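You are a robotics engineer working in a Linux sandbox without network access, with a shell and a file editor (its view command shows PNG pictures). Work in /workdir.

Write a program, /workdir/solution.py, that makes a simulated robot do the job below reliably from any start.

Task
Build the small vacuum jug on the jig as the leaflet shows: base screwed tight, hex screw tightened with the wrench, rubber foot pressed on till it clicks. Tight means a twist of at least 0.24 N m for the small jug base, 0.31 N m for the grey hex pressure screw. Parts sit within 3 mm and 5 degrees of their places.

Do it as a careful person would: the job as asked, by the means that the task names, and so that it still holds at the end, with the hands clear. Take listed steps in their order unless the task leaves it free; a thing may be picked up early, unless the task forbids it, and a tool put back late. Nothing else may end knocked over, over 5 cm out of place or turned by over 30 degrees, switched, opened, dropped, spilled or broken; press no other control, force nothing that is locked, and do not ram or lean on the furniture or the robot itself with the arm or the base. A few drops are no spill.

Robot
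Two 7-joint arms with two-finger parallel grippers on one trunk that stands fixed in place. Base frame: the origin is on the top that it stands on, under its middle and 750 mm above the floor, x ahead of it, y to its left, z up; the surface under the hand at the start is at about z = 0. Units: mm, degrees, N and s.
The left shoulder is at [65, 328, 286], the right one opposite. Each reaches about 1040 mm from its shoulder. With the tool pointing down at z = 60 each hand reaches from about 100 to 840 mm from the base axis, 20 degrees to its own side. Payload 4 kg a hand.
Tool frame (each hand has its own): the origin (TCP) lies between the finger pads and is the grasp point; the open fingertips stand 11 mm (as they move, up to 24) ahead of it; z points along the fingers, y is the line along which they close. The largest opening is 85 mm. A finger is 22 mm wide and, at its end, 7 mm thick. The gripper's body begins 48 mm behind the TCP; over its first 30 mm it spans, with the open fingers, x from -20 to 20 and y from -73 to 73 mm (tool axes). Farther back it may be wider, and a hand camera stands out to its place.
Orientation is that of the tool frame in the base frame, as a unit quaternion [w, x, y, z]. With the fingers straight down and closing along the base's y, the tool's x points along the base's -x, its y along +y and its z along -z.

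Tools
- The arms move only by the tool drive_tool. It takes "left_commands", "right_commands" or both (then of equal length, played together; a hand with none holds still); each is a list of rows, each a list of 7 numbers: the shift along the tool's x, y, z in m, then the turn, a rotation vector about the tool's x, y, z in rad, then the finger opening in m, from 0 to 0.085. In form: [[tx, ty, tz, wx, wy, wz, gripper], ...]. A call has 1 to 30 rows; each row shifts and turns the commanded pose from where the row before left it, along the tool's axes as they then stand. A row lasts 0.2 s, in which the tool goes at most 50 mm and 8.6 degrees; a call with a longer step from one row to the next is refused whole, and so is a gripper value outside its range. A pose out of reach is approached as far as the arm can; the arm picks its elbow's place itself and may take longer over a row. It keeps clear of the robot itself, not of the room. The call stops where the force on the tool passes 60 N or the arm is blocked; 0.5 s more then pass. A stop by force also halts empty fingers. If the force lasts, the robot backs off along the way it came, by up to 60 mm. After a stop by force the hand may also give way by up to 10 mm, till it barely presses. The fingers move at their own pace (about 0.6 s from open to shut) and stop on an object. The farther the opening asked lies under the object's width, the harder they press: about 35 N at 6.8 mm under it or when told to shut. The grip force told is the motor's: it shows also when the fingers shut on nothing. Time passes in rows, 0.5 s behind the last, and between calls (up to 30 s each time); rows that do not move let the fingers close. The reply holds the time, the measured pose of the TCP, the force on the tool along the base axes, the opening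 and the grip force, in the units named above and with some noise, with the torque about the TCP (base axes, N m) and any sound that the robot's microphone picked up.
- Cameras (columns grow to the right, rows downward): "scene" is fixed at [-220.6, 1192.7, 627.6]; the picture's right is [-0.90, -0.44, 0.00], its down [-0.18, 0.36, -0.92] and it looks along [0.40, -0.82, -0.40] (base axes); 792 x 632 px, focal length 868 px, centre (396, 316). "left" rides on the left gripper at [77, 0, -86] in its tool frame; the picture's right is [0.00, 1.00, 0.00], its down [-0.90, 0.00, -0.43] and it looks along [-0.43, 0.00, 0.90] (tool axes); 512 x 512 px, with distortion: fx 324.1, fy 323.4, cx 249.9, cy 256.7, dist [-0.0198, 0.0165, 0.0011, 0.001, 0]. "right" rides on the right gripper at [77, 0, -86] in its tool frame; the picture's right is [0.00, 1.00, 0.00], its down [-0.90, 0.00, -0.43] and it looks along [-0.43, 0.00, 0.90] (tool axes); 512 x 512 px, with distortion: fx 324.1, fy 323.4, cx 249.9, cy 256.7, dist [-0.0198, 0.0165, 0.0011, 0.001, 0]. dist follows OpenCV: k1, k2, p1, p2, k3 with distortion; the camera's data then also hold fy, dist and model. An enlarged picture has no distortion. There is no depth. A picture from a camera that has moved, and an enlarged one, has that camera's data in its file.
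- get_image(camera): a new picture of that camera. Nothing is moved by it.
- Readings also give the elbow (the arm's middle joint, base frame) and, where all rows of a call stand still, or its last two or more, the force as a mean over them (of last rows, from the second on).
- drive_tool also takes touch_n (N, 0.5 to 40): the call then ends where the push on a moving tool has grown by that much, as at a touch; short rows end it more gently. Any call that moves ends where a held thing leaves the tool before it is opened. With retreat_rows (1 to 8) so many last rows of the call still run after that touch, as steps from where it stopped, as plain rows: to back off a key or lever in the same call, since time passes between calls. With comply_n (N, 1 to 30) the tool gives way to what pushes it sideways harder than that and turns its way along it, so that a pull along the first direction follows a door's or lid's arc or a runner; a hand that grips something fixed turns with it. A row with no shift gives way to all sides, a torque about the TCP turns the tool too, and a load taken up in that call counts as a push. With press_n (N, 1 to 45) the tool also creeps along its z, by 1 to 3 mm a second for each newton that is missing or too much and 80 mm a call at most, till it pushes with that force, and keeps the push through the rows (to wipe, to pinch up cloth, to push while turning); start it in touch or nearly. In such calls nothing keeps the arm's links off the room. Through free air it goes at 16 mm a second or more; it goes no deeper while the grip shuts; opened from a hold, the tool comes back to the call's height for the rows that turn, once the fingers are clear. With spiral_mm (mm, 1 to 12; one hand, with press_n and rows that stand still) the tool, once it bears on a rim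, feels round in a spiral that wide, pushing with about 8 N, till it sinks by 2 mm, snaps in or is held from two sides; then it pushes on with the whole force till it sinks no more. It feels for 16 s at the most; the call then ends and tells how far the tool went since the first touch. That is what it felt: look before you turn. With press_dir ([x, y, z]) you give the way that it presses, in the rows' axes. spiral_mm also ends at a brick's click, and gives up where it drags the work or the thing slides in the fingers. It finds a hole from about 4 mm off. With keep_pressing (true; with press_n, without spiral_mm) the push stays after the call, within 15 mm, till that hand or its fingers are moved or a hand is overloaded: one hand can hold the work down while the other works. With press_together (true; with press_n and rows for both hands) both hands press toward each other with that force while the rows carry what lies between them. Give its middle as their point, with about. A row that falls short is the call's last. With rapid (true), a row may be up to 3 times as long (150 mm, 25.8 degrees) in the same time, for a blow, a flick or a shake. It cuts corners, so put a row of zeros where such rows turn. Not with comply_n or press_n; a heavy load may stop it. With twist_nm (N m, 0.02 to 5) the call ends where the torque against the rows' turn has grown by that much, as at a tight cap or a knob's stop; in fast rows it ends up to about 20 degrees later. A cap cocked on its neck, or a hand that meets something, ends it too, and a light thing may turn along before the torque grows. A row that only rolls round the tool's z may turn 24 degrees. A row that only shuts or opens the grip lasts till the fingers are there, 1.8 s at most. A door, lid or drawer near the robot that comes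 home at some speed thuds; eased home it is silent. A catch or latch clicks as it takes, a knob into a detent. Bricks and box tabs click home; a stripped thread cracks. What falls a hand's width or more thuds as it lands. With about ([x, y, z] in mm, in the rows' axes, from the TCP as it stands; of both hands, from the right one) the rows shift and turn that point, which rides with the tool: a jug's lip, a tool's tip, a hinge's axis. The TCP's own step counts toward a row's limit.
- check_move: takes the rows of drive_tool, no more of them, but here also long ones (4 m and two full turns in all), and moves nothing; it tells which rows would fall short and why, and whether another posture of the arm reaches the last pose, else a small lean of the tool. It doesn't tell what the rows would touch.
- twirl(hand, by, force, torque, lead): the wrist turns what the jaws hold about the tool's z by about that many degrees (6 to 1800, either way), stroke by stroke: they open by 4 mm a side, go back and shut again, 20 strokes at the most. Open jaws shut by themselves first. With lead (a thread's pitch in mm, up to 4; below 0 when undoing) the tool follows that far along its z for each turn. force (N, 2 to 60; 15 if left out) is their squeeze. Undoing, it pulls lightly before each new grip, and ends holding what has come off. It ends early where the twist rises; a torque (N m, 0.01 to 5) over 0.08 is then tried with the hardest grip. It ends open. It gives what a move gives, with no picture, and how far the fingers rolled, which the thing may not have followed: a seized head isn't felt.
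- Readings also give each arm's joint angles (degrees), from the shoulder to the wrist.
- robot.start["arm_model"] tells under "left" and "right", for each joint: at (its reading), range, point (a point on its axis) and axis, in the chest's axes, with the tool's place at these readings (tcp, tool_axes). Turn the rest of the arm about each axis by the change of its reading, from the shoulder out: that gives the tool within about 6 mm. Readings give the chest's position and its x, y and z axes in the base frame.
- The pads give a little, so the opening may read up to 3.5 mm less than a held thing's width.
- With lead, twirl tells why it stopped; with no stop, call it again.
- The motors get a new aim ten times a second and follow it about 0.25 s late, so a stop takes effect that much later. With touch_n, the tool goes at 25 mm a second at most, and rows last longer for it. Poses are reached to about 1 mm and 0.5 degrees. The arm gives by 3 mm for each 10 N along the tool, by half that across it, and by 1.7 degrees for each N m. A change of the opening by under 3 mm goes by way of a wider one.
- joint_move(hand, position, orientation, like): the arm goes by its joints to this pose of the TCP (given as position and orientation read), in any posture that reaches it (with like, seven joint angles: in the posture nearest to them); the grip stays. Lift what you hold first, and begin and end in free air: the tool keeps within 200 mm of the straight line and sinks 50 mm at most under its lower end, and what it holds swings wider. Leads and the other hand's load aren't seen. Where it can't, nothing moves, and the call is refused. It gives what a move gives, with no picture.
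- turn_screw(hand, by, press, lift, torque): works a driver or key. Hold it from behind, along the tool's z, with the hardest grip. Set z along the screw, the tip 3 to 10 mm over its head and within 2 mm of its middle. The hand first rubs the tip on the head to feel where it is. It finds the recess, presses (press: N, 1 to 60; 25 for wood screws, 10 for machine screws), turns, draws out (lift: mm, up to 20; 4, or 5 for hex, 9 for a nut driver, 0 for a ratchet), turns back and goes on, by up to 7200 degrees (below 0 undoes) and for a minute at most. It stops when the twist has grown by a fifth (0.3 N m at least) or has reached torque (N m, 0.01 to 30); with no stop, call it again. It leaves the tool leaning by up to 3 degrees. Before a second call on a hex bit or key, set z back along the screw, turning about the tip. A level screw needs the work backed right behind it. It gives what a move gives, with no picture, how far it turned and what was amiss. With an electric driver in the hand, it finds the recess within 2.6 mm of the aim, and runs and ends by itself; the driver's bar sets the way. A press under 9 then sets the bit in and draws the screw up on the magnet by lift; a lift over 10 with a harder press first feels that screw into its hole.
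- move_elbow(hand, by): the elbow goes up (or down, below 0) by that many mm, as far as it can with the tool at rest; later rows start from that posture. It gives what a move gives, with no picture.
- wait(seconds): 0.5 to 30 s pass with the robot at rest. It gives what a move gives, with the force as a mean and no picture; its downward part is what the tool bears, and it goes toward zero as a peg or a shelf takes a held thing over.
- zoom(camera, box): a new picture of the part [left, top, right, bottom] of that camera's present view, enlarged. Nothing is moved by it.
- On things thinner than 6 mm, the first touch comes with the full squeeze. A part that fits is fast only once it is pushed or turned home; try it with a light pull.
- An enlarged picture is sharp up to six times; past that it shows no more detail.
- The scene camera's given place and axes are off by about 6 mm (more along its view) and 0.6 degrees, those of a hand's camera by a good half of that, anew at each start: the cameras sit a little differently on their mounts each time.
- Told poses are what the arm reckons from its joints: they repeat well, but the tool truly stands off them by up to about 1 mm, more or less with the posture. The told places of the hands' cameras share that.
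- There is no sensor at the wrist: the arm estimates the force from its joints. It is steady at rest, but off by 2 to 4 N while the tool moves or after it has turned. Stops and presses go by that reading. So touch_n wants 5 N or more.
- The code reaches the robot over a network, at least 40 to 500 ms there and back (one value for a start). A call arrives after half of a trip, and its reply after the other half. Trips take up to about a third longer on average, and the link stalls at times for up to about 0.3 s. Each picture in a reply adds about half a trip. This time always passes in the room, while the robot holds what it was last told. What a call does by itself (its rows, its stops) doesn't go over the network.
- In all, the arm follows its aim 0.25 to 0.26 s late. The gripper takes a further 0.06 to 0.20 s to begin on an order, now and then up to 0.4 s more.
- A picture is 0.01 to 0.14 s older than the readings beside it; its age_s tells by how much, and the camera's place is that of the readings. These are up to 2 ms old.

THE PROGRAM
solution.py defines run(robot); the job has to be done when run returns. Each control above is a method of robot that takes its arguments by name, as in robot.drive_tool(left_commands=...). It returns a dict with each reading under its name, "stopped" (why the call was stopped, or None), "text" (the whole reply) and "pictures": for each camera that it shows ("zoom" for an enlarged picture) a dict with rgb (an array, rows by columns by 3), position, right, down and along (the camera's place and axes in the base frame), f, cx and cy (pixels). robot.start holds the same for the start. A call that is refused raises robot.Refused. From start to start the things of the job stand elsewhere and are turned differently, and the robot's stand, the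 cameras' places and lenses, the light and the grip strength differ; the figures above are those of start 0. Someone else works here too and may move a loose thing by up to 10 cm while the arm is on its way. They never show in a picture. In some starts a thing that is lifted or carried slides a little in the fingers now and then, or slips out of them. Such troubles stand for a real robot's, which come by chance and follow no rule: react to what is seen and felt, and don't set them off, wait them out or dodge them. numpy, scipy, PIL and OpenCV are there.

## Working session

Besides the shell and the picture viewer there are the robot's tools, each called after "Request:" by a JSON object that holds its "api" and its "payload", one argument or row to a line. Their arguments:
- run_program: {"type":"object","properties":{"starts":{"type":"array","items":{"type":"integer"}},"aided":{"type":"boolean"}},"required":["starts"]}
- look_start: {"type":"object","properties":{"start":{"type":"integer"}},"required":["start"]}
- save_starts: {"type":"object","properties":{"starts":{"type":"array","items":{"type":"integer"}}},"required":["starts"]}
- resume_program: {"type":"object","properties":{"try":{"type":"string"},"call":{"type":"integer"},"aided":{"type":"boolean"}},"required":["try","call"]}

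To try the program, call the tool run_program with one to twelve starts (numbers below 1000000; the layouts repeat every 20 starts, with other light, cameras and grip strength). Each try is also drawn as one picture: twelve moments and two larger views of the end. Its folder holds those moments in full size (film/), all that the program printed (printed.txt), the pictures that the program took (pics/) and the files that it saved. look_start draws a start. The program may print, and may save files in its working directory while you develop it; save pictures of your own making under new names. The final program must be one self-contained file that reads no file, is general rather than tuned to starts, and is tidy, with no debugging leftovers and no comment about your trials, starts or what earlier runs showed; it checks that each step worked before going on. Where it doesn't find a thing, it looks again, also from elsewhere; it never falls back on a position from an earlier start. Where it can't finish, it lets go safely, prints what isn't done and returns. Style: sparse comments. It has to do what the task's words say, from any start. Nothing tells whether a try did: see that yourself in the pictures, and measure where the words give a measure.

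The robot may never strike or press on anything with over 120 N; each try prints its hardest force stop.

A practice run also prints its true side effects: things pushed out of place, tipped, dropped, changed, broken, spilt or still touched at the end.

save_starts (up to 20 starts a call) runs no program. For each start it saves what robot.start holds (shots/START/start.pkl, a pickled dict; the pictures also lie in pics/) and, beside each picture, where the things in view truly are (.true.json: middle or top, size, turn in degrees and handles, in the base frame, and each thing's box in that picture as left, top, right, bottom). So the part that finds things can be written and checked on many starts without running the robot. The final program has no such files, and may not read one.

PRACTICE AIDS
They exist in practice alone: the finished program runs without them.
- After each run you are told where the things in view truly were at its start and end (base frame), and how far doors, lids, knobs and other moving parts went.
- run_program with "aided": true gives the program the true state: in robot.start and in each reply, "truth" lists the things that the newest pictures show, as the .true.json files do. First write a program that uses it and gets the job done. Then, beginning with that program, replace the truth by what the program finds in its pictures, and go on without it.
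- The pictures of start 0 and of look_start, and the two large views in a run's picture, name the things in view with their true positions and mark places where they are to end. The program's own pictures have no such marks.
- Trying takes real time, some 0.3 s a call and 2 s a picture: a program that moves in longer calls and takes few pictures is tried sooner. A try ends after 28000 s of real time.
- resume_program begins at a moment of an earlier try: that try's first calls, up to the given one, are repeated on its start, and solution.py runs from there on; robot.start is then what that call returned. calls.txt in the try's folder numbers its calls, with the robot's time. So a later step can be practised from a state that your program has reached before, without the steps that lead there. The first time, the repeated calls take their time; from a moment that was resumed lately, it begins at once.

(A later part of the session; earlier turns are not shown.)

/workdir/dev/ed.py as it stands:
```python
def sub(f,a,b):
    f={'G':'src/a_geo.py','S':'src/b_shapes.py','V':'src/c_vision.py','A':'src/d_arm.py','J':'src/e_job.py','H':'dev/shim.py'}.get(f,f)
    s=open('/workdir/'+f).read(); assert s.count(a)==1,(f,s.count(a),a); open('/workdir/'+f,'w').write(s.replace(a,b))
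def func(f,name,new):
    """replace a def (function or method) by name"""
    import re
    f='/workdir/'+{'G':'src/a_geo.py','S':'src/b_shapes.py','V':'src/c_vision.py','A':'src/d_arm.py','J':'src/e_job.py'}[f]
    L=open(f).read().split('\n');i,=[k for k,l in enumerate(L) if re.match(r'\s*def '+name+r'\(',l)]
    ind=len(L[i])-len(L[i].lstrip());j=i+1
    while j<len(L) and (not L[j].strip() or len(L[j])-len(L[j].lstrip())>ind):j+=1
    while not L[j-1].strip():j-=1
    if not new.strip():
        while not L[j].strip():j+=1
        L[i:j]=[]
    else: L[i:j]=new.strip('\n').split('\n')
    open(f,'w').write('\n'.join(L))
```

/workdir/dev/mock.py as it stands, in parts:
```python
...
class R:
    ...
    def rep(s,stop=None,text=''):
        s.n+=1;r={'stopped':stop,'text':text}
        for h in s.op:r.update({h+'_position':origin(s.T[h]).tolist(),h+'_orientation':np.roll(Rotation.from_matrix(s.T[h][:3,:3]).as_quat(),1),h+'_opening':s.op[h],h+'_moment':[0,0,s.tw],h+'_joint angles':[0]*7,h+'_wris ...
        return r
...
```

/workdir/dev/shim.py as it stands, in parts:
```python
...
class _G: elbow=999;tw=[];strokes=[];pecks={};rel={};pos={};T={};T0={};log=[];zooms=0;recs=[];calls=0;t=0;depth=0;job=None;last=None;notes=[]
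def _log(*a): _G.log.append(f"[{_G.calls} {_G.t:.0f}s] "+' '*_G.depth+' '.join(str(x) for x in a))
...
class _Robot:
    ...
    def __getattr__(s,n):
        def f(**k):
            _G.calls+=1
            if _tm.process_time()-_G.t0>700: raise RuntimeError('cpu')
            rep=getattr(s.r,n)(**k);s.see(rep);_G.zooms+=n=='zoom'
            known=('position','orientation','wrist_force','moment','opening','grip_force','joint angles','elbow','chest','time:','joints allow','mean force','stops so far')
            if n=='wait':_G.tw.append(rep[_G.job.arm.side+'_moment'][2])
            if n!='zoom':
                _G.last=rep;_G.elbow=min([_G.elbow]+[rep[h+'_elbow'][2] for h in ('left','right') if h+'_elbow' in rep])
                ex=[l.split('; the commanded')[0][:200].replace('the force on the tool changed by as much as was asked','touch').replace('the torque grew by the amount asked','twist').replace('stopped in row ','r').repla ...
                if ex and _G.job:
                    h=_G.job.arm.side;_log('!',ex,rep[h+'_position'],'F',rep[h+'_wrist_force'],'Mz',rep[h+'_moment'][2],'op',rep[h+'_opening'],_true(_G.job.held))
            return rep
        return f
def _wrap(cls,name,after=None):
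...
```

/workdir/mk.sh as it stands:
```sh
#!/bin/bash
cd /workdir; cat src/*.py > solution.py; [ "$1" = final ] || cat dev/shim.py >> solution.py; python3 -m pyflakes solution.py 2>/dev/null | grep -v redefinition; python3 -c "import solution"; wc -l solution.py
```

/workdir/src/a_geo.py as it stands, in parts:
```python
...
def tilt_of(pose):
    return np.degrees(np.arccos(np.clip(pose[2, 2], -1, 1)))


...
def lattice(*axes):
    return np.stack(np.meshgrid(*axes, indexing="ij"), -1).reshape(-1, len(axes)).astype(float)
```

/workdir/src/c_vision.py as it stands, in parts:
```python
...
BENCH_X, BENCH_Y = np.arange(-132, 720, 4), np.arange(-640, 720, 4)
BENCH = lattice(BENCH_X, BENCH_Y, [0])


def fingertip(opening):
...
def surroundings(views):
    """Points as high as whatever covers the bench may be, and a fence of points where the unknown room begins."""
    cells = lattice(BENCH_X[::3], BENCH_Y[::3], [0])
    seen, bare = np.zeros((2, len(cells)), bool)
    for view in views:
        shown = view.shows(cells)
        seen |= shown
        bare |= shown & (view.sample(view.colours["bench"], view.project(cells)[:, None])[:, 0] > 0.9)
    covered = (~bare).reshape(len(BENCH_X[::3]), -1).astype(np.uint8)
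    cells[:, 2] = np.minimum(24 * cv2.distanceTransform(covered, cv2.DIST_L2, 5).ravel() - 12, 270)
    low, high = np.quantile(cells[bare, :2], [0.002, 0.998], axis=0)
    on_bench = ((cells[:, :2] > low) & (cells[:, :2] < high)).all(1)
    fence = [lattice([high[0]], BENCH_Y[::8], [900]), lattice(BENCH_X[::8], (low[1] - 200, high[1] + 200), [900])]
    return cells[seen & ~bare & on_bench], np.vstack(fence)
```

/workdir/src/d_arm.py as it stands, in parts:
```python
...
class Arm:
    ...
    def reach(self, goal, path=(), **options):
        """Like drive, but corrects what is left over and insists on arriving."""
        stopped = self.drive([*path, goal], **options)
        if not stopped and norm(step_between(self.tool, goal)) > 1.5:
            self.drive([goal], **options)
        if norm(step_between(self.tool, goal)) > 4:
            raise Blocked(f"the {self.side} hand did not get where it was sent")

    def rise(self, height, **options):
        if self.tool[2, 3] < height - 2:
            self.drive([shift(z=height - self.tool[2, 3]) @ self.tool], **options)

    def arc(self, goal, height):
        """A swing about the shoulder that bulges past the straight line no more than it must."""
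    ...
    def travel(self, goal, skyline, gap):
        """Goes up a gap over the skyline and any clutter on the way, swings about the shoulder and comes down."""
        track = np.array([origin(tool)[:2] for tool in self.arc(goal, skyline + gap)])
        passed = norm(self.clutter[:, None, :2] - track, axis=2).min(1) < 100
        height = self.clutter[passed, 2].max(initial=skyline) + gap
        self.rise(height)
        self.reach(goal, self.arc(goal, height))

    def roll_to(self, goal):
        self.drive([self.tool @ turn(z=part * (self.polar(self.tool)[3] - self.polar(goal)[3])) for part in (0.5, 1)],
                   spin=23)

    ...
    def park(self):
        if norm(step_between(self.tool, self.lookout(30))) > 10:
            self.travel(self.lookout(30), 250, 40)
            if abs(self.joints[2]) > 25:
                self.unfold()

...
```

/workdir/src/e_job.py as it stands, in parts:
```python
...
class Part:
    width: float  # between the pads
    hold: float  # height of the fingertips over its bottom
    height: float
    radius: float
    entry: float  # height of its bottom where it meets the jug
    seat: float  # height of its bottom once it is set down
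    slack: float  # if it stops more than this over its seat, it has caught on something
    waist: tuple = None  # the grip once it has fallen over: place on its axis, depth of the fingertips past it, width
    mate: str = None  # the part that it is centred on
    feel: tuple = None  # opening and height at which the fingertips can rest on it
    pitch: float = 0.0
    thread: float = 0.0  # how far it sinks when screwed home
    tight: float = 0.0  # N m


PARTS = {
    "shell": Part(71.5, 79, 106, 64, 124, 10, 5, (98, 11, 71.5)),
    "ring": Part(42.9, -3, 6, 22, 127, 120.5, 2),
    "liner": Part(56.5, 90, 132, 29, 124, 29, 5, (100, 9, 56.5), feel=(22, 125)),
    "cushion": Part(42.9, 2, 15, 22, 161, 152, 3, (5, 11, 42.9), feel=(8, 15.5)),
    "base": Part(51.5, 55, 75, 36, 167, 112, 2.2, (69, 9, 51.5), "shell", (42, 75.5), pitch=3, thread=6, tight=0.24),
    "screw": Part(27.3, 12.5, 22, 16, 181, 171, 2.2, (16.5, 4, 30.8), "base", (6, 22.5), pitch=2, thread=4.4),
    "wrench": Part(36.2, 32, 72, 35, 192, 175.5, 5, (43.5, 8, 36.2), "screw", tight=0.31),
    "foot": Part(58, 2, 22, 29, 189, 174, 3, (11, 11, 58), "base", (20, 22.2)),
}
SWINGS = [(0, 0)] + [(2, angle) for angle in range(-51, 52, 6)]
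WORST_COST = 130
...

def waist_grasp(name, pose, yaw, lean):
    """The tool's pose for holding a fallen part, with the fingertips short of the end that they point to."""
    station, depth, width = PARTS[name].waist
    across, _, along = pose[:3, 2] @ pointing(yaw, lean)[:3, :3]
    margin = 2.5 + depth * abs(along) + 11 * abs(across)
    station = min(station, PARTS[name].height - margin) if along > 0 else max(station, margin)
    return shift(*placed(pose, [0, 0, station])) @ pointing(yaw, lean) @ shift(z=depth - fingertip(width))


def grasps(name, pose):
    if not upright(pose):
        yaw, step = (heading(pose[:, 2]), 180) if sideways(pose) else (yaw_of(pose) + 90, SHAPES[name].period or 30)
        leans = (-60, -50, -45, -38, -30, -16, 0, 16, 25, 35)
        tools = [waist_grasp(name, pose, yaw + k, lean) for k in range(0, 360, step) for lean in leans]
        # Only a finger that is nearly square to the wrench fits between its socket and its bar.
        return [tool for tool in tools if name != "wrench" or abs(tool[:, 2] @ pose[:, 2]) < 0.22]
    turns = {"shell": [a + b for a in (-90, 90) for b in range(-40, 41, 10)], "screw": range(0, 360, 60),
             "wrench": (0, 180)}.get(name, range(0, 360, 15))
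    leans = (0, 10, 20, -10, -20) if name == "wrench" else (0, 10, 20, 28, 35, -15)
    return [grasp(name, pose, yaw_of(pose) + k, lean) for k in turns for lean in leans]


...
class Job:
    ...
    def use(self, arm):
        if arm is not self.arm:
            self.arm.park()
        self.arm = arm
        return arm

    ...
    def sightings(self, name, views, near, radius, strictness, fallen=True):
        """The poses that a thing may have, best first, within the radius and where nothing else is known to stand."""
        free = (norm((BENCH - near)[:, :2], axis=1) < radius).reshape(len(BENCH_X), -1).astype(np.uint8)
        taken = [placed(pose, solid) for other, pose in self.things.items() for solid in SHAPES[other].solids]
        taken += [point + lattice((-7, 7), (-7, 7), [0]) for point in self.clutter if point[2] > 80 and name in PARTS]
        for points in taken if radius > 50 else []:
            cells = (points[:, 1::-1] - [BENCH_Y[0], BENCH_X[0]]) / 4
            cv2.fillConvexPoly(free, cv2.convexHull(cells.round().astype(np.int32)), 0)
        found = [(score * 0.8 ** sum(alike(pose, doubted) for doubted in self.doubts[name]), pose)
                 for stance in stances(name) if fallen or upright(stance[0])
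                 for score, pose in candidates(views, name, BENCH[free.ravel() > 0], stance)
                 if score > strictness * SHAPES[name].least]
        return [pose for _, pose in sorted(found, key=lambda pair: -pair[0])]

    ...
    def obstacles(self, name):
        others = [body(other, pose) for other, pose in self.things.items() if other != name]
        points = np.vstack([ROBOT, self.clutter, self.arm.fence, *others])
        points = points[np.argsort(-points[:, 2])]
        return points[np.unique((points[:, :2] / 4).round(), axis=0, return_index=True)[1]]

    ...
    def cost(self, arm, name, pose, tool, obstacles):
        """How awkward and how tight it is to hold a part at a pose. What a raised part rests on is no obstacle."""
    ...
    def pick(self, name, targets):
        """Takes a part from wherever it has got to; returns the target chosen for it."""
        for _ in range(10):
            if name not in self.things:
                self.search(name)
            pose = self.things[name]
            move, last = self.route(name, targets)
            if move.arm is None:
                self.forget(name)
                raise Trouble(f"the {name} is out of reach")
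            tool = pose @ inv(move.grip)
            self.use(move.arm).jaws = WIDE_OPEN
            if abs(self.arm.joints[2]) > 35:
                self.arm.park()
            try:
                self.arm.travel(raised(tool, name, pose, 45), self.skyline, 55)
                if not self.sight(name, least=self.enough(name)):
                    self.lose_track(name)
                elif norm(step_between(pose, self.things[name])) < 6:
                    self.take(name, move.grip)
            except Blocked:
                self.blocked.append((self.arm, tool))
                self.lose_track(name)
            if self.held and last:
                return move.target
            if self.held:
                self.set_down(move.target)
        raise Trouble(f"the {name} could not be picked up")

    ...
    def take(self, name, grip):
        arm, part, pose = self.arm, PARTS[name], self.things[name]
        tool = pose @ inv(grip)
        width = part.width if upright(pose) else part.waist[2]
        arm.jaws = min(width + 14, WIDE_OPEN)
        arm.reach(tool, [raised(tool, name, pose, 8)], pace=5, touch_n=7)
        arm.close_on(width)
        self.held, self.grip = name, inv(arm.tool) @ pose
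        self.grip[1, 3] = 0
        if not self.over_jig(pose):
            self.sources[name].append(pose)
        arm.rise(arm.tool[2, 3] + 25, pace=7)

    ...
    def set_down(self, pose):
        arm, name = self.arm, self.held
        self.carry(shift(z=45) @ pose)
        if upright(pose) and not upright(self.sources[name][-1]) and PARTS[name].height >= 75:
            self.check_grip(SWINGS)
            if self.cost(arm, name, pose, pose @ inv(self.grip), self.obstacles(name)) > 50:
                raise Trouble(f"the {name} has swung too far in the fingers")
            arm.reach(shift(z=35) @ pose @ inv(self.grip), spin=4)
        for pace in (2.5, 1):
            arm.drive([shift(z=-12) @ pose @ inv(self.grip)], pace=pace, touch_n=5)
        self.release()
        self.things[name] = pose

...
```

Request:
{"api": "run_program", "payload": {
  "starts": [57,44,46,48],
  "aided": true
}}

```text
start 57: the program ran to its end; ended at 2156 s after 827 calls; force stops 0; side effects: sj wrench on the floor; sj shell was dropped, not set down; sj wrench was dropped, not set down; picture: runs/027_start57/film.png
truly, at the start (base frame, mm): small jug shell middle [81.0, 208.0, 53.0], turned -115.0 degrees; small seal ring middle [335.0, 536.0, 37.0], turned -90.0 degrees; small glass liner middle [297.0, 352.0, 66.0], turned -177.0 degrees; red rubber cushion middle [199.0, 418.0, 7.0], turned 48.0 degrees; small jug base middle [84.0, -163.0, 38.0], turned 14.0 degrees; grey hex pressure screw middle [98.0, 41.0, 11.0], turned 88.0 degrees; grey rubber foot middle [336.0, -216.0, 11.0], turned -43.0 degrees; leaflet middle [558.0, 238.0, 133.0], turned -90.0 degrees; bench socket wrench middle [406.0, 6.0, 36.0], turned -92.0 degrees
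truly, at the end (base frame, mm): small jug shell middle [347.0, -74.0, 28.0], turned 83.0 degrees; small seal ring middle [335.0, 536.0, 37.0], turned -90.0 degrees; small glass liner middle [297.0, 352.0, 66.0], turned -177.0 degrees; red rubber cushion middle [199.0, 418.0, 7.0], turned 48.0 degrees; small jug base middle [256.0, -30.0, 33.0], turned -10.0 degrees; grey hex pressure screw middle [92.0, 3.0, 12.0], turned -15.0 degrees; grey rubber foot middle [336.0, -216.0, 11.0], turned -43.0 degrees
 again the wrench is out of reach
wrench X the wrench is out of reach Twre[430, -425, 277] y-154 t7 z237
 again the shell has swung too far in the fingers
shell X the shell has swung too far in the fingers Tshe[291, -14, 99] y-149 t0 z46
wrench X the wrench is out of reach Twre[430, -425, 277] y-154 t7 z237
 again the base could not be picked up
base X the right hand did not get where it was sent Tbas[340, -41, 103] y55 t10 z57
 again the right hand did not get where it was sent
screw X the right hand did not get where it was sent Tscr[223, -13, 65] y-29 t90 z45
elbow 167 cpu 617 []

start 44: the program ran to its end; ended at 998 s after 416 calls; force stops 0; side effects: sj shell was dropped, not set down; sj wrench was dropped, not set down; picture: runs/027_start44/film.png
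truly, at the start (base frame, mm): small jug shell middle [69.0, 197.0, 53.0], turned 111.0 degrees; small seal ring middle [335.0, 336.0, 37.0], turned -90.0 degrees; small glass liner middle [366.0, -168.0, 66.0], turned -135.0 degrees; red rubber cushion middle [338.0, 151.0, 7.0], turned -83.0 degrees; small jug base middle [128.0, 2.0, 38.0], turned 41.0 degrees; grey hex pressure screw middle [163.0, -271.0, 11.0], turned -172.0 degrees; grey rubber foot middle [332.0, -464.0, 11.0], turned -140.0 degrees; leaflet middle [569.0, -10.0, 133.0], turned -90.0 degrees; bench socket wrench middle [241.0, -231.0, 36.0], turned -83.0 degrees; box of rubber feet middle [595.0, -470.0, 35.0], turned -94.0 degrees
truly, at the end (base frame, mm): small jug shell middle [441.0, 588.0, 53.0], turned 91.0 degrees; small seal ring middle [335.0, 336.0, 37.0], turned -90.0 degrees; small glass liner middle [366.0, -168.0, 66.0], turned -135.0 degrees; red rubber cushion middle [338.0, 151.0, 7.0], turned -83.0 degrees; small jug base middle [178.0, 179.0, 38.0], turned 167.0 degrees; grey hex pressure screw middle [418.0, -321.0, 11.0], turned -89.0 degrees; grey rubber foot middle [332.0, -464.0, 11.0], turned -140.0 degrees; box of rubber feet middle [595.0, -470.0, 35.0], turned -94.0 degrees; bench socket wrench middle [212.0, -211.0, 36.0], turned -49.0 degrees; leaflet middle [569.0, -10.0, 133.0], turned -90.0 degrees
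wrench OK ['search']
 again the shell has swung too far in the fingers
shell OK ['search', 'via 83>0', 'search', 'via 83>0']
wrench OK ['search']
base OK ['search', 'via 102>0']
 again a part slipped out of the fingers
screw OK ['search', 'via 180>90', 'via 90>0', 'via 90>0', 'search', 'via 90>0']
elbow 437 cpu 199 []

start 46: the program ran to its end; ended at 1116 s after 509 calls; force stops 0; side effects: sj wrench was dropped, not set down; sj shell was dropped, not set down; picture: runs/027_start46/film.png
truly, at the start (base frame, mm): small jug shell middle [382.0, 119.0, 53.0], turned 134.0 degrees; small seal ring middle [385.0, 286.0, 37.0], turned -90.0 degrees; small glass liner middle [139.0, 192.0, 66.0], turned 174.0 degrees; red rubber cushion middle [207.0, 82.0, 7.0], turned -155.0 degrees; small jug base middle [320.0, -310.0, 38.0], turned -109.0 degrees; grey hex pressure screw middle [318.0, -204.0, 11.0], turned -98.0 degrees; grey rubber foot middle [274.0, -429.0, 11.0], turned -151.0 degrees; leaflet middle [596.0, 43.0, 133.0], turned -95.0 degrees; bench socket wrench middle [442.0, -311.0, 36.0], turned -108.0 degrees; box of rubber feet middle [645.0, -520.0, 35.0], turned -94.0 degrees
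truly, at the end (base frame, mm): small jug shell middle [445.0, -568.0, 53.0], turned 128.0 degrees; small seal ring middle [385.0, 286.0, 37.0], turned -90.0 degrees; small glass liner middle [139.0, 192.0, 66.0], turned 174.0 degrees; red rubber cushion middle [207.0, 82.0, 7.0], turned -155.0 degrees; small jug base middle [167.0, -359.0, 38.0], turned -26.0 degrees; grey hex pressure screw middle [319.0, 479.0, 11.0], turned 90.0 degrees; grey rubber foot middle [274.0, -429.0, 11.0], turned -151.0 degrees; bench socket wrench middle [494.0, -329.0, 36.0], turned 176.0 degrees
wrench OK ['moved base 19', 'moved screw 7', 'search', 'via 95>95', 'via 95>0']
shell OK ['search', 'search', 'via 83>0']
wrench OK ['search']
 again the base is nowhere to be seen
base X the base is nowhere to be seen Tbas[167, -359, 38] y-26 t180 z0
screw OK ['search', 'via 61>0']
elbow 112 cpu 181 []

start 48: the program ran to its end; ended at 1512 s after 638 calls; force stops 2, the hardest at 77 N; side effects: sj wrench was dropped, not set down; sj shell was dropped, not set down; picture: runs/027_start48/film.png
truly, at the start (base frame, mm): small jug shell middle [495.0, 329.0, 53.0], turned -63.0 degrees; small seal ring middle [385.0, 286.0, 37.0], turned -90.0 degrees; small glass liner middle [122.0, 234.0, 66.0], turned 30.0 degrees; red rubber cushion middle [293.0, 106.0, 7.0], turned -144.0 degrees; small jug base middle [432.0, -67.0, 38.0], turned 121.0 degrees; grey hex pressure screw middle [291.0, -339.0, 11.0], turned -25.0 degrees; grey rubber foot middle [299.0, -487.0, 11.0], turned 104.0 degrees; bench socket wrench middle [446.0, -321.0, 36.0], turned -96.0 degrees; leaflet middle [594.0, 1.0, 133.0], turned -90.0 degrees
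truly, at the end (base frame, mm): small jug shell middle [706.0, 190.0, 29.0], turned -158.0 degrees; small seal ring middle [385.0, 286.0, 37.0], turned -90.0 degrees; small glass liner middle [122.0, 234.0, 66.0], turned 30.0 degrees; red rubber cushion middle [293.0, 106.0, 7.0], turned -144.0 degrees; small jug base middle [643.0, 267.0, 33.0], turned 109.0 degrees; grey hex pressure screw middle [271.0, -352.0, 14.0], turned 102.0 degrees; grey rubber foot middle [299.0, -487.0, 11.0], turned 104.0 degrees; bench socket wrench middle [360.0, -356.0, 32.0], turned -65.0 degrees
 again the wrench is out of reach
wrench X the wrench is out of reach Twre[360, -355, 32] y-65 t150 z-10
 again the shell is nowhere to be seen
shell X the shell is nowhere to be seen Tshe[705, 190, 29] y-157 t88 z-28
wrench X the wrench is out of reach Twre[360, -355, 32] y-65 t150 z-10
 again the base is nowhere to be seen
base X the base is nowhere to be seen Tbas[643, 267, 33] y109 t102 z-17
 again the right hand did not get where it was sent
screw X the right hand did not get where it was sent Tscr[370, -319, 72] y60 t91 z58
elbow 546 cpu 461 []
```

```bash
cd /workdir; cat > dev/lg.sh <<'E'
#!/bin/bash
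# lg.sh RUN FROM_PATTERN N [grep -v pattern]
sed -n "/$2/,\$p" /workdir/runs/$1/log.txt | grep -v "${4:-EXC pick\|EXC set_down\|EXC reach\|picked\|freed\|None$}" | sed -E "s/ +/ /g; s/F \[[^]]*\] Mz [-0-9.]+ //; s/hand out of reach, approached as far as the arm can: row [0-9]+ //; s/\(1 is at the shoulder\)//; s/([0-9])\.[0-9]([] ,])/\1\2/g" | cut -c1-200 | head -$3
E
chmod +x dev/lg.sh; dev/lg.sh 027_start57 '===== wrench' 48
```

```text
[45 106s] ===== wrench
[45 106s] plan wrench 2 left pick [-43 474 54 -49 0] place [-33 257 229 0 0] [275 189 175] y-212 t0
[49 132s] sight wrench True 0.28 [407 5 0] y88 t0 d [ 0 -0 0 1] Twre[406, 6, 36] y-92 t0 z0 z# 16
[53 140s] took wrench op 36 [ 27 41 -25 98 22 46 29] Twre[408, 6, 61] y-92 t0 z25
[56 144s] SLIDE wrench [ -1 -7 178 94] tool [408 4 205]
[56 144s] ! ['heard: thud'] [408, 4, 205] op 85 Twre[467, 45, 21] y-69 t94 z-14
[57 145s] SLIDE wrench [19 17 75 1] tool [407 5 285]
[67 156s] spot wrench 340 [438 28 23] y-67 t95 ['8t95', '8t95', '2t0', '2t0'] Twre[469, 41, 21] y-68 t95 z-15 # 9
[73 168s] spot wrench 35 [437 27 23] y-67 t95 ['10t95', '9t95', '9t95', '5t150'] Twre[469, 41, 21] y-68 t95 z-15 # 10
[73 168s] plan wrench 23 left pick [ -34 506 34 -123 0] place [-56 432 34 26 0] [336 -52 23] y60 t95
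[76 187s] sight wrench True 0.15 [436 27 23] y-68 t95 d [-0 -0 0 -0] Twre[469, 41, 21] y-68 t95 z-15 z# 23
[80 195s] took wrench op 36 [ 16 47 -31 92 30 49 99] Twre[470, 40, 45] y-69 t95 z11
[83 207s] ! ['r20: touch'] [299, -30, 35] op 36 Twre[306, -34, 21] y60 t95 z-13
[84 209s] ! ['r4: touch'] [299, -31, 34] op 36 Twre[305, -35, 21] y60 t95 z-13
[87 212s] set [336 -52 23] y60 t95 ['Twre[304, -37, 21] y60 t95 z-5']
[87 212s] plan wrench 20 right pick [ 64 379 33 85 16] place [ 31 281 46 -91 -79] [ 460 -460 0] y30 t0
[93 234s] sight wrench False 0.11 [332 -58 23] y59 t95 d [-3 -6 0 -0] Twre[304, -37, 21] y60 t95 z-5 z# 24
[100 246s] spot wrench 340 [335 -55 23] y59 t95 ['18t95', '18t95', '18t95', '12t95'] Twre[304, -37, 21] y60 t95 z-5 # 11
[106 259s] spot wrench 35 [334 -55 23] y59 t95 ['15t95', '15t95', '15t95', '10t95'] Twre[304, -37, 21] y60 t95 z-5 # 12
[106 259s] plan wrench 20 right pick [ 64 376 33 84 16] place [ 31 281 46 -91 -79] [ 460 -460 0] y30 t0
[110 280s] sight wrench True 0.13 [334 -55 23] y59 t95 d [0 0 0 0] Twre[304, -37, 21] y60 t95 z-5 z# 31
[113 287s] took wrench op 36 [ 46 37 -26 118 50 42 40] Twre[305, -37, 45] y60 t95 z19
[119 307s] ! ['r2: touch'] [452, -448, 35] op 36 Twre[460, -461, 25] y-151 t0 z-11
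[121 309s] MOVED wrench [-15 28 9] Twre[444, -433, 31] y-151 t19 z-10 tool [ 452 -448 35]
[122 311s] set [ 460 -460 0] y30 t0 ['Twre[438, -423, 84] y-151 t11 z44']
[122 311s] plan wrench 5 right pick [-18 420 54 48 0] place [ 67 561 229 19 0] [274 189 175] y87 t0
[124 320s] ! ['heard: thud, thud'] [357, -480, 383] op 84 
[129 333s] sight wrench False 0.03 [ 455 -463 0] y29 t0 d [-4 -3 0 -0] Twre[430, -425, 277] y-154 t7 z237 z# 32
[136 343s] spot wrench 340 None ['1t150', '1t150', '1t150', '1t150'] Twre[430, -425, 277] y-154 t7 z237 # 13
[168 403s] spot wrench inf [ 6 -642 0] y0 t0 ['9t0', '7t95', '6t150', '2t0'] Twre[430, -425, 277] y-154 t7 z237 # 14
[174 434s] spot wrench 35 None ['2t0', '2t0', '1t0'] Twre[430, -425, 277] y-154 t7 z237 # 15
[181 445s] spot wrench 35 [451 335 63] y-84 t150 ['9t150', '9t150', '9t150', '9t150'] Twre[430, -425, 277] y-154 t7 z237 # 16
[187 468s] spot wrench 340 [276 524 63] y-89 t150 ['6t150', '6t150', '3t0', '3t0'] Twre[430, -425, 277] y-154 t7 z237 # 17
[194 484s] spot wrench 35 None ['5t150', '5t150', '5t150', '5t150'] Twre[430, -425, 277] y-154 t7 z237 # 18
[201 497s] spot wrench 35 None ['6t150', '6t150', '6t150', '5t150'] Twre[430, -425, 277] y-154 t7 z237 # 19
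[207 509s] spot wrench 35 None ['5t150', '5t150', '5t150', '5t150'] Twre[430, -425, 277] y-154 t7 z237 # 20
[237 564s] spot wrench inf [ 13 -642 0] y0 t0 ['9t0', '6t150', '3t0', '2t0'] Twre[430, -425, 277] y-154 t7 z237 # 21
[244 596s] spot wrench 35 None ['2t0', '1t0', '1t0', '0t0'] Twre[430, -425, 277] y-154 t7 z237 # 22
[279 664s] spot wrench inf [454 310 63] y-83 t150 ['7t150', '6t150', '4t95', '4t95'] Twre[430, -425, 277] y-154 t7 z237 # 23
[287 708s] spot wrench 35 [455 292 63] y-84 t150 ['9t150', '9t150', '9t150', '9t150'] Twre[430, -425, 277] y-154 t7 z237 # 24
[287 708s] ===== shell
[287 708s] plan shell 6 right pick [ 93 460 97 -39 -15] place [ 65 482 107 14 -15] [274 189 10] y0 t0
[292 738s] sight shell True 0.38 [ 75 196 0] y-25 t0 d [-1 0 0 1] Tshe[81, 208, 53] y-115 t0 z0 z# 100
[295 745s] took shell op 70 [ 71 39 -34 98 45 46 -74] Tshe[82, 208, 78] y-115 t0 z25
[298 749s] SLIDE shell [ -1 99 200 103] tool [ 74 196 254]
[298 749s] ! ['heard: thud'] [74, 196, 254] op 85 Tshe[239, 261, 58] y-147 t103 z-13
[299 750s] SLIDE shell [-42 2 93 -12] tool [ 75 195 334]
[313 778s] spot shell 340 [210 249 25] y39 t83 ['7t83', '6t83', '5t83', '5t83'] Tshe[254, 277, 37] y129 t91 z-2 # 25
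```

```bash
cd /workdir && dev/lg.sh 027_start57 '===== shell' 70 'EXC pick\|EXC set_down\|EXC reach\|picked\|freed\|None$\|spot\|touch' | tail -n +8 | cut -c1-190 | head -44
```

```text
[319 792s] plan shell 11 right pick [ 80 550 40 -44 -30] place [ 62 326 40 -62 -30] [278 -40 25] y-177 t83
[324 834s] sight shell True 0.14 [202 249 25] y-138 t83 d [-1 -5 0 2] Tshe[254, 277, 37] y129 t91 z-2 z# 107
[325 839s] MOVED shell [-2 -7 -2] Tshe[252, 270, 35] y136 t95 z-23 tool [272 305 137]
[328 842s] took shell op 72 [ 67 53 -23 84 67 40 -91] Tshe[251, 268, 59] y133 t96 z0
[335 858s] set [278 -40 25] y-177 t83 ['Tshe[324, -57, 28] y96 t83 z-31']
[335 858s] plan shell 13 right pick [ 30 574 41 -30 35] place [ 17 264 101 80 -48] [280 -20 0] y-60 t0
[339 878s] sight shell False 0.04 [270 -46 25] y-177 t83 d [-7 -6 0 -0] Tshe[324, -57, 28] y96 t83 z-31 z# 108
[352 903s] plan shell 13 right pick [ 31 569 41 -28 35] place [ 17 264 101 80 -48] [280 -20 0] y-60 t0
[355 934s] sight shell True 0.26 [268 -49 25] y-174 t83 d [-0 0 0 -0] Tshe[324, -57, 28] y96 t83 z-31 z# 115
[358 941s] took shell op 71 [ 17 57 -28 79 3 76 -37] Tshe[323, -58, 53] y96 t83 z-6
[362 951s] inhand shell [279 -20 45] y-60 t0 [38, 5, 10, 12, 11, 20, 25, 27, 28, 39, 39, 28, 23, 21, 23, 22, 15, 12, 7] used [ 1 -0 -0 -0 1] Tshe[291, -15, 100] y-149 t0 z46 z# 116
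[367 968s] SLIDE shell [-1 -0 -1 3] tool [369 -44 40]
[370 972s] set [268 -49 25] y-174 t83 ['Tshe[322, -59, 28] y96 t83 z-31']
[383 996s] plan shell 13 right pick [ 31 566 41 -28 35] place [ 17 264 101 80 -48] [280 -20 0] y-60 t0
[387 1029s] sight shell True 0.25 [267 -50 25] y-174 t83 d [-0 0 0 -0] Tshe[322, -59, 28] y96 t83 z-31 z# 123
[390 1036s] took shell op 71 [ 18 56 -25 80 2 76 -36] Tshe[322, -59, 52] y95 t83 z-6
[395 1046s] inhand shell [280 -19 45] y-59 t0 [38, 3, 9, 10, 12, 19, 24, 26, 28, 39, 39, 28, 24, 23, 23, 22, 15, 12, 4] used [ 1 -0 -0 -0 1] Tshe[291, -14, 99] y-149 t0 z46 z# 124
[403 1067s] set [267 -50 25] y-174 t83 ['Tshe[322, -60, 28] y95 t83 z-31']
[403 1067s] ===== wrench
[480 1228s] ===== base
[480 1228s] plan base 4 left pick [-87 494 75 27 0] place [-33 257 187 -6 0] [275 189 112] y20 t0
[484 1249s] sight base True 0.38 [ 86 -165 0] y0 t0 d [ 0 -0 0 0] Tbas[84, -163, 38] y14 t0 z0 z# 159
[487 1256s] took base op 51 [ 62 45 -41 92 34 55 -55] Tbas[84, -163, 62] y14 t0 z24
[490 1259s] SLIDE base [-11 -41 183 102] tool [ 87 -165 232]
[490 1259s] ! ['heard: thud'] [87, -165, 232] op 84 Tbas[73, -61, 33] y69 t102 z-25
[491 1261s] SLIDE base [29 -0 74 0] tool [ 86 -165 313]
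[493 1264s] ! ['left (row 3: joint 6 at its end ; short by 6 mm and 2 degrees)'] [93, -175, 344] op 84 
[494 1264s] ! ['left (row 1: joint 6 at its end ; short by 7 mm and 0 degrees)'] [94, -174, 348] op 84 
[512 1299s] plan base 40 left pick [-78 408 39 70 16] place [-66 444 39 -23 16] [240 -44 41] y90 t102
[518 1326s] sight base True 0.26 [112 -65 41] y-187 t102 d [3 0 0 0] Tbas[74, -60, 33] y69 t102 z-25 z# 166
[519 1331s] ! ["left (row 20: the arm would meet the robot's body; short by 5 mm and 0 degrees)"] [58, -59, 57] op 66 
[521 1333s] MOVED base [ 4 -1 0] Tbas[78, -61, 33] y68 t102 z-25 tool [ 58 -57 39]
[522 1334s] MOVED base [1 4 0] Tbas[79, -57, 33] y65 t102 z-24 tool [ 58 -58 40]
[522 1334s] EXC close_on Blocked('the fingers did not close on the part')
[522 1334s] EXC take ('base',) Blocked('the fingers did not close on the part')
[540 1374s] plan base 35 right pick [ 53 305 38 -61 35] place [ 36 389 38 -66 35] [261 -32 41] y-210 t102
[546 1404s] sight base True 0.23 [115 -66 41] y-187 t102 d [ 0 -0 0 0] Tbas[78, -60, 33] y67 t102 z-24 z# 173
[549 1411s] EXC close_on Blocked('the fingers did not close on the part')
[549 1411s] EXC take ('base',) Blocked('the fingers did not close on the part')
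[563 1433s] plan base 45 right pick [ 46 323 36 124 -45] place [ 73 302 36 -73 -45] [315 -40 41] y0 t102
[569 1464s] sight base True 0.31 [113 -67 41] y-188 t102 d [-0 0 0 -0] Tbas[78, -62, 33] y64 t102 z-24 z# 180
[570 1469s] EXC take ('base',) Blocked('the right hand did not get where it was sent')
[583 1493s] plan base 44 left pick [ -62 479 36 -126 -45] place [-33 331 36 -86 -45] [252 1 41] y-120 t102
[590 1524s] sight base True 0.34 [114 -68 41] y-189 t102 d [0 0 0 0] Tbas[77, -62, 33] y64 t102 z-24 z# 187
```

```bash
cd /workdir && dev/lg.sh 027_start48 '===== screw' 70 'EXC pick\|EXC set_down\|picked\|freed\|None$\|spot' | tail -n +8 | cut -c1-190 | head -12; echo; dev/lg.sh 027_start57 '===== screw' 70 'EXC pick\|EXC set_down\|picked\|freed\|None$\|spot' | grep -B3 "EXC reach" | cut -c1-190 | head -8; echo;  dev/lg.sh 027_start44 '===== screw' 70 'EXC pick\|EXC set_down\|picked\|freed\|None$\|spot\|touch' | tail -n +8 | cut -c1-170 | head -14; echo; dev/lg.sh 027_start46 '===== wrench' 200 | grep "took\|joint\|plan" | cut -c1-130 | head -24
```

```text
[579 1362s] SLIDE screw [-17 -0 78 0] tool [ 293 -340 248]
[594 1384s] plan screw 4 right pick [ -0 303 31 11 16] place [ -5 388 31 -24 16] [ 374 -328 13] y-165 t90
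[597 1410s] sight screw True 0.31 [ 283 -348 13] y-123 t90 d [ 0 -0 0 1] Tscr[271, -351, 14] y101 t90 z0 z# 222
[600 1416s] took screw op 31 [ -8 30 -10 132 14 35 -2] Tscr[271, -352, 39] y102 t90 z25
[603 1421s] ! ['r1: the force on the tool passed its limit at 76 N (the readings are from after the stop)'] [378, -324, 91] op 31 Tscr[370, -320, 73] y60 t90 z59
[603 1421s] EXC reach Blocked('the right hand did not get where it was sent')
[606 1429s] ! ['r20: touch'] [278, -349, 31] op 31 Tscr[270, -351, 14] y102 t90 z0
[607 1431s] ! ['r3: touch'] [279, -349, 31] op 31 Tscr[270, -351, 14] y102 t90 z0
[610 1434s] set [ 283 -348 13] y-123 t90 ['Tscr[270, -351, 14] y102 t90 z0']
[623 1456s] plan screw 4 right pick [ -0 303 31 11 16] place [ -5 388 31 -24 16] [ 374 -328 13] y-165 t90
[626 1488s] sight screw True 0.31 [ 282 -348 13] y-122 t90 d [ 0 -0 0 0] Tscr[270, -351, 14] y102 t90 z0 z# 229
[629 1495s] took screw op 31 [ -6 29 -7 133 12 34 1] Tscr[270, -352, 39] y102 t90 z25

[775 1982s] plan screw 18 right pick [ 67 470 28 -33 35] place [ 32 392 28 -62 35] [234 -28 13] y-165 t90
[781 2029s] sight screw True 0.24 [91 4 13] y-100 t90 d [-0 0 0 1] Tscr[83, -1, 14] y-56 t90 z-7 z# 235
[784 2035s] took screw op 31 [ 55 49 -19 101 -7 60 -32] Tscr[83, -2, 39] y-56 t90 z18
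[787 2041s] EXC reach Blocked('the right hand did not get where it was sent')
--
[810 2088s] plan screw 7 right pick [ 66 482 26 -31 35] place [ 62 391 32 -2 6] [228 -5 13] y-75 t90
[814 2131s] sight screw True 0.34 [100 9 7] y-55 t61 d [-1 0 0 -1] Tscr[92, 4, 12] y-16 t61 z-11 z# 242
[817 2138s] took screw op 31 [ 55 49 -18 100 -7 61 -31] Tscr[92, 2, 37] y-14 t61 z14

[322 726s] ! ['heard: thud'] [164, -270, 189] op 85 Tscr[69, -235, 11] y-20 t180 z0
[323 728s] SLIDE screw [28 1 74 0] tool [ 164 -269 269]
[339 756s] plan screw 17 right pick [ 74 283 27 -5 35] place [-45 318 24 105 -55] [ 411 -334 13] y-120 t90
[344 800s] sight screw True 0.24 [ 68 -233 22] y-79 t180 d [-0 -0 0 1] Tscr[69, -235, 11] y-20 t180 z0 z# 76
[347 806s] took screw op 31 [ 53 42 -30 136 19 42 -31] Tscr[68, -235, 37] y-20 t179 z25
[355 827s] set [ 411 -334 13] y-120 t90 ['Tscr[415, -323, 14] y-33 t90 z0']
[355 827s] plan screw 19 right pick [ 16 448 30 43 25] place [-38 460 24 128 -65] [ 420 -320 0] y-120 t0
[361 862s] sight screw True 0.37 [ 408 -329 13] y-123 t90 d [-3 4 0 -3] Tscr[415, -323, 14] y-33 t90 z0 z# 77
[361 862s] plan screw 19 right pick [ 16 454 30 39 25] place [-38 460 24 128 -65] [ 420 -320 0] y-120 t0
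[364 884s] sight screw True 0.35 [ 408 -329 13] y-124 t90 d [-0 -0 0 -0] Tscr[415, -323, 14] y-33 t90 z0 z# 78
[367 890s] took screw op 31 [ 7 43 -15 104 30 58 16] Tscr[413, -323, 39] y-33 t90 z25
[368 891s] SLIDE screw [ 67 -26 145 0] tool [ 421 -308 191]
[368 891s] ! ['r4: the held thing left the tool'] [421, -308, 191] op 21 Tscr[392, -307, 14] y-35 t90 z-7
[368 891s] EXC drive Lost('a part slipped out of the fingers')

[44 108s] plan wrench 2 right pick [ 3 383 54 69 0] place [ 45 378 229 -27 0] [324 -59 175] y18 t0
[54 143s] took wrench op 36 [ -7 31 -14 116 13 34 57] Twre[442, -310, 61] y-108 t0 z25
[74 176s] plan wrench 32 left pick [ -69 665 33 -103 16] place [ 78 335 46 -108 -79] [400 500 0] y60 t0
[74 176s] plan wrench 1 right pick [ 8 323 34 -1 0] place [ 3 471 34 56 0] [ 552 -263 23] y-210 t95
[79 194s] took wrench op 36 [ -3 29 -14 129 18 24 -21] Twre[387, -283, 45] y-84 t95 z19
[86 208s] plan wrench 22 right pick [ -6 428 33 -113 16] place [-41 401 46 101 -79] [ 520 -320 0] y-210 t0
[93 226s] took wrench op 36 [ -7 38 0 109 -29 30 -88] Twre[537, -292, 45] y-29 t95 z21
[101 250s] plan wrench 2 right pick [ 1 460 54 -31 0] place [ 45 378 229 -27 0] [324 -59 175] y-161 t0
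[112 277s] took wrench op 36 [ -5 37 -9 101 8 42 -38] Twre[522, -318, 61] y150 t0 z25
[121 290s] plan shell 4 right pick [ 55 554 94 -72 0] place [ 45 378 104 74 0] [324 -59 10] y0 t0
[141 332s] plan shell 3 right pick [ 59 503 94 -82 0] place [ 45 378 104 74 0] [324 -59 10] y0 t0
[147 355s] took shell op 70 [ 49 38 -16 90 12 53 -91] Tshe[326, 93, 78] y126 t0 z25
[170 399s] plan shell 16 right pick [ 19 476 41 -80 25] place [-68 355 100 90 -58] [ 440 -560 0] y0 t0
[179 442s] took shell op 70 [ 3 46 -26 99 -10 42 -75] Tshe[413, -21, 55] y29 t86 z5
[191 467s] plan shell 3 right pick [-31 444 94 81 0] place [ 45 378 104 4 0] [324 -59 10] y0 t0
[197 479s] took shell op 70 [-30 31 2 103 -1 46 82] Tshe[444, -567, 76] y124 t2 z21
[207 493s] plan wrench 2 right pick [ 1 461 54 -31 0] place [ 45 378 229 -27 0] [324 -59 175] y-161 t0
[213 506s] took wrench op 36 [ 9 37 12 102 -11 43 -22] Twre[522, -318, 61] y149 t0 z25
[220 515s] ! ['right (row 2: joint 6 at its end ; short by 13 mm and 0 degrees)'] [535, -315, 343] op 85 
[233 537s] plan wrench 2 right pick [ 0 432 54 -3 0] place [ 45 378 229 -27 0] [324 -59 175] y-161 t0
[238 550s] took wrench op 36 [ 1 34 1 107 -1 39 -3] Twre[493, -328, 61] y176 t0 z25
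[247 563s] plan base 2 right pick [ 4 262 75 -4 0] place [ 45 378 187 -5 0] [324 -59 112] y40 t0
[264 588s] plan base 4 right pick [ 7 296 77 8 10] place [ 41 427 189 -26 10] [324 -59 112] y0 t0
[270 600s] took base op 51 [ 6 20 0 131 3 39 6] Tbas[301, -309, 62] y-110 t0 z24
```

```bash
cd /workdir && cat > /tmp/e.py <<'E'
exec(open('/workdir/dev/ed.py').read())
sub('V','''    on_bench = ((cells[:, :2] > low) & (cells[:, :2] < high)).all(1)
''','''    cells[((cells[:, :2] < low) | (cells[:, :2] > high)).any(1), 2] = FLOOR
''')
sub('V','cells[seen & ~bare & on_bench]','cells[seen & ~bare | (cells[:, 2] == FLOOR)]')
sub('V','''BENCH = lattice(BENCH_X, BENCH_Y, [0])
''','''BENCH = lattice(BENCH_X, BENCH_Y, [0])
FLOOR = -750
''')
sub('J','if point[2] > 80 and name in PARTS]','if abs(point[2]) > 80 and name in PARTS]')
sub('J','''            if abs(self.arm.joints[2]) > 35:
                self.arm.park()
''','')
sub('J','''        if arm is not self.arm:
            self.arm.park()''','''        if arm is not self.arm or abs(arm.joints[2]) > 50:
            self.arm.park()''')
sub('A','''        self.rise(height)
        self.reach(goal, self.arc(goal, height))
''','''        self.rise(height)
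        *path, above = self.arc(goal, height)
        self.reach(above, path)
        if goal[2, 3] < height:
            self.reach(goal, touch_n=12)
''')
sub('J','''    waist: tuple = None  # the grip once it has fallen over: place on its axis, depth of the fingertips past it, width
''','')
sub('J','''PARTS = {
    "shell": Part(71.5, 79, 106, 64, 124, 10, 5, (98, 11, 71.5)),''','''PARTS = {
    "shell": Part(71.5, 79, 106, 64, 124, 10, 5),''')
for w in ('(100, 9, 56.5), ','(5, 11, 42.9), ','(69, 9, 51.5), ','(16.5, 4, 30.8), ','(43.5, 8, 36.2), ','(11, 11, 58), '):sub('J',w,'')
sub('J','''SWINGS = ''','''# Grips on a part that lies, and on one that is upside down: place on its axis, depth of the fingertips past it, width.
WAISTS = {"shell": [(98, 11, 71.5)], "ring": [(3, 5, 42.9)], "liner": [(100, 9, 56.5)], "cushion": [(5, 11, 42.9)],
          "base": [(69, 9, 51.5), (11, 11, 71.4)], "screw": [(16.5, 4, 30.8)],
          "wrench": [(43.5, 8, 36.2), (16, 10, 42.4)], "foot": [(11, 11, 58)]}
SWINGS = ''')
sub('J','''def waist_grasp(''','''def waist(name, pose):
    return WAISTS[name][-1 if tilt_of(pose) > 120 else 0]


def waist_grasp(''')
sub('J','station, depth, width = PARTS[name].waist','station, depth, width = waist(name, pose)')
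sub('J','part.waist[2]','waist(name, pose)[2]')
sub('J','''        leans = (-60, -50, -45, -38, -30, -16, 0, 16, 25, 35)
        tools = [waist_grasp(name, pose, yaw + k, lean) for k in range(0, 360, step) for lean in leans]
        # Only a finger that is nearly square to the wrench fits between its socket and its bar.
        return [tool for tool in tools if name != "wrench" or abs(tool[:, 2] @ pose[:, 2]) < 0.22]
''','''        leans = (-60, -52, -45, -38, -30, -16, 0, 16, 25, 35)
        tools = [waist_grasp(name, pose, yaw + k, lean) for k in range(0, 360, step) for lean in leans]
        if name == "wrench" and tilt_of(pose) < 120:
            # Only a finger that is nearly square to it fits between its socket and its bar.
            return [tool for tool in tools if abs(tool[:, 2] @ pose[:, 2]) < 0.22]
        return tools
''')
sub('J','''            if self.cost(arm, name, pose, pose @ inv(self.grip), self.obstacles(name)) > 50:
                raise''','''            swung = tilt_of(arm.tool @ self.grip) > 6
            if swung and self.cost(arm, name, pose, pose @ inv(self.grip), self.obstacles(name)) > 50:
                raise''')
sub('H','''                _G.last=rep;_G.elbow=min([_G.elbow]+[rep[h+'_elbow'][2] for h in ('left','right') if h+'_elbow' in rep])
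''','''                _G.last=rep
                for h in ('left','right'):
                    if h+'_elbow' in rep and rep[h+'_elbow'][2]<_G.elbow:
                        _G.elbow=rep[h+'_elbow'][2]
                        if _G.elbow<300:_log('ELBOW',h,rep[h+'_elbow'],rep[h+'_position'],rep[h+'_joint angles'])
''')
E
python3 /tmp/e.py; ./mk.sh; grep -n "Part(" src/e_job.py;  (for s in 1 2 3 4; do timeout 250 python3 dev/mock.py runs/027_start48 0 $s "dict(wrench=2)"; done > /tmp/o1 2>&1 & for s in 1 2; do timeout 250 python3 dev/mock.py runs/027_start57 0.03 $s "dict(wrench=$s,shell=$s,foot=$s)"; done > /tmp/o2 2>&1; wait); cat /tmp/o1 /tmp/o2 | grep -v "^cal"
```

```text
1415 solution.py
20:    "shell": Part(71.5, 79, 106, 64, 124, 10, 5),
21:    "ring": Part(42.9, -3, 6, 22, 127, 120.5, 2),
22:    "liner": Part(56.5, 90, 132, 29, 124, 29, 5, feel=(22, 125)),
23:    "cushion": Part(42.9, 2, 15, 22, 161, 152, 3, feel=(8, 15.5)),
24:    "base": Part(51.5, 55, 75, 36, 167, 112, 2.2, "shell", (42, 75.5), pitch=3, thread=6, tight=0.24),
25:    "screw": Part(27.3, 12.5, 22, 16, 181, 171, 2.2, "base", (6, 22.5), pitch=2, thread=4.4),
26:    "wrench": Part(36.2, 32, 72, 35, 192, 175.5, 5, "screw", tight=0.31),
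27:    "foot": Part(58, 2, 22, 29, 189, 174, 3, "base", (20, 22.2)),
  route wrench 150> 95 9 right [ 11. 528.  59.  23.  35.] [ 23. 327.  33. -83. -20.] 6s
  route wrench 95> 0 19 right [ -9. 420.  34. -51.  16.] [-52. 361.  46. 112. -79.] 3s
The jug is built.
347 calls 15 s
  route wrench 150> 95 7 right [ -5. 337.  61.  43. -16.] [ 32. 450.  31.  58.  39.] 6s
  route wrench 95> 0 20 right [-12. 388.  34. -78.  16.] [-52. 361.  46. 112. -79.] 2s
The jug is built.
324 calls 14 s
  route wrench 150> 95 9 right [ 24. 413.  59.  69.  35.] [ 23. 327.  33. -83. -20.] 6s
  route wrench 95> 0 19 right [ -9. 420.  34. -51.  16.] [-52. 361.  46. 112. -79.] 2s
The jug is built.
357 calls 14 s
  route wrench 150> 95 8 right [-21. 428.  59. -64.  35.] [ 23. 327.  33. -83. -20.] 5s
  route wrench 95> 0 19 right [ -9. 420.  34. -51.  16.] [-52. 361.  46. 112. -79.] 2s
The jug is built.
346 calls 13 s
  route shell 83> 0 22 right [ 116.  599.   40. -118.  -52.] [ 38. 405. 102. -46.  31.] 18s
  route shell 83> 0 14 left [-43. 300.  41.  23.  35.] [-34. 367. 101. -94. -48.] 18s
  route wrench 95> 0 21 right [ 52. 462.  34. 104.  16.] [-13. 390.  46. 103. -79.] 4s
  route foot 90> 90 2 right [ 23. 301.  37.  32.   0.] [ 62. 352.  37. -32.   0.] 18s
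  route foot 90> 0 17 left [-90. 444.  36. -60.  35.] [ -43.  471.   23. -107.  -55.] 0s
The jug is built.
357 calls 65 s
  route shell 83> 0 13 right [ 72. 380.  42.  48. -30.] [ 28. 466. 101. -50.  53.] 17s
  route wrench 150> 95 8 right [ 46. 421.  61. -17. -16.] [ 18. 397.  31. -48.  39.] 10s
  route wrench 95> 0 20 right [ 70. 301.  34.  80.  16.] [-12. 410.  46. 102. -79.] 3s
  route foot 180> 90 14 left [-80. 444.  24.  51. -45.] [-33. 430.  35.  63.  45.] 23s
  route foot 90> 0 15 left [-90. 444.  36. -60.  35.] [-35. 355.  23. -85. -55.] 0s
The jug is built.
400 calls 61 s
```

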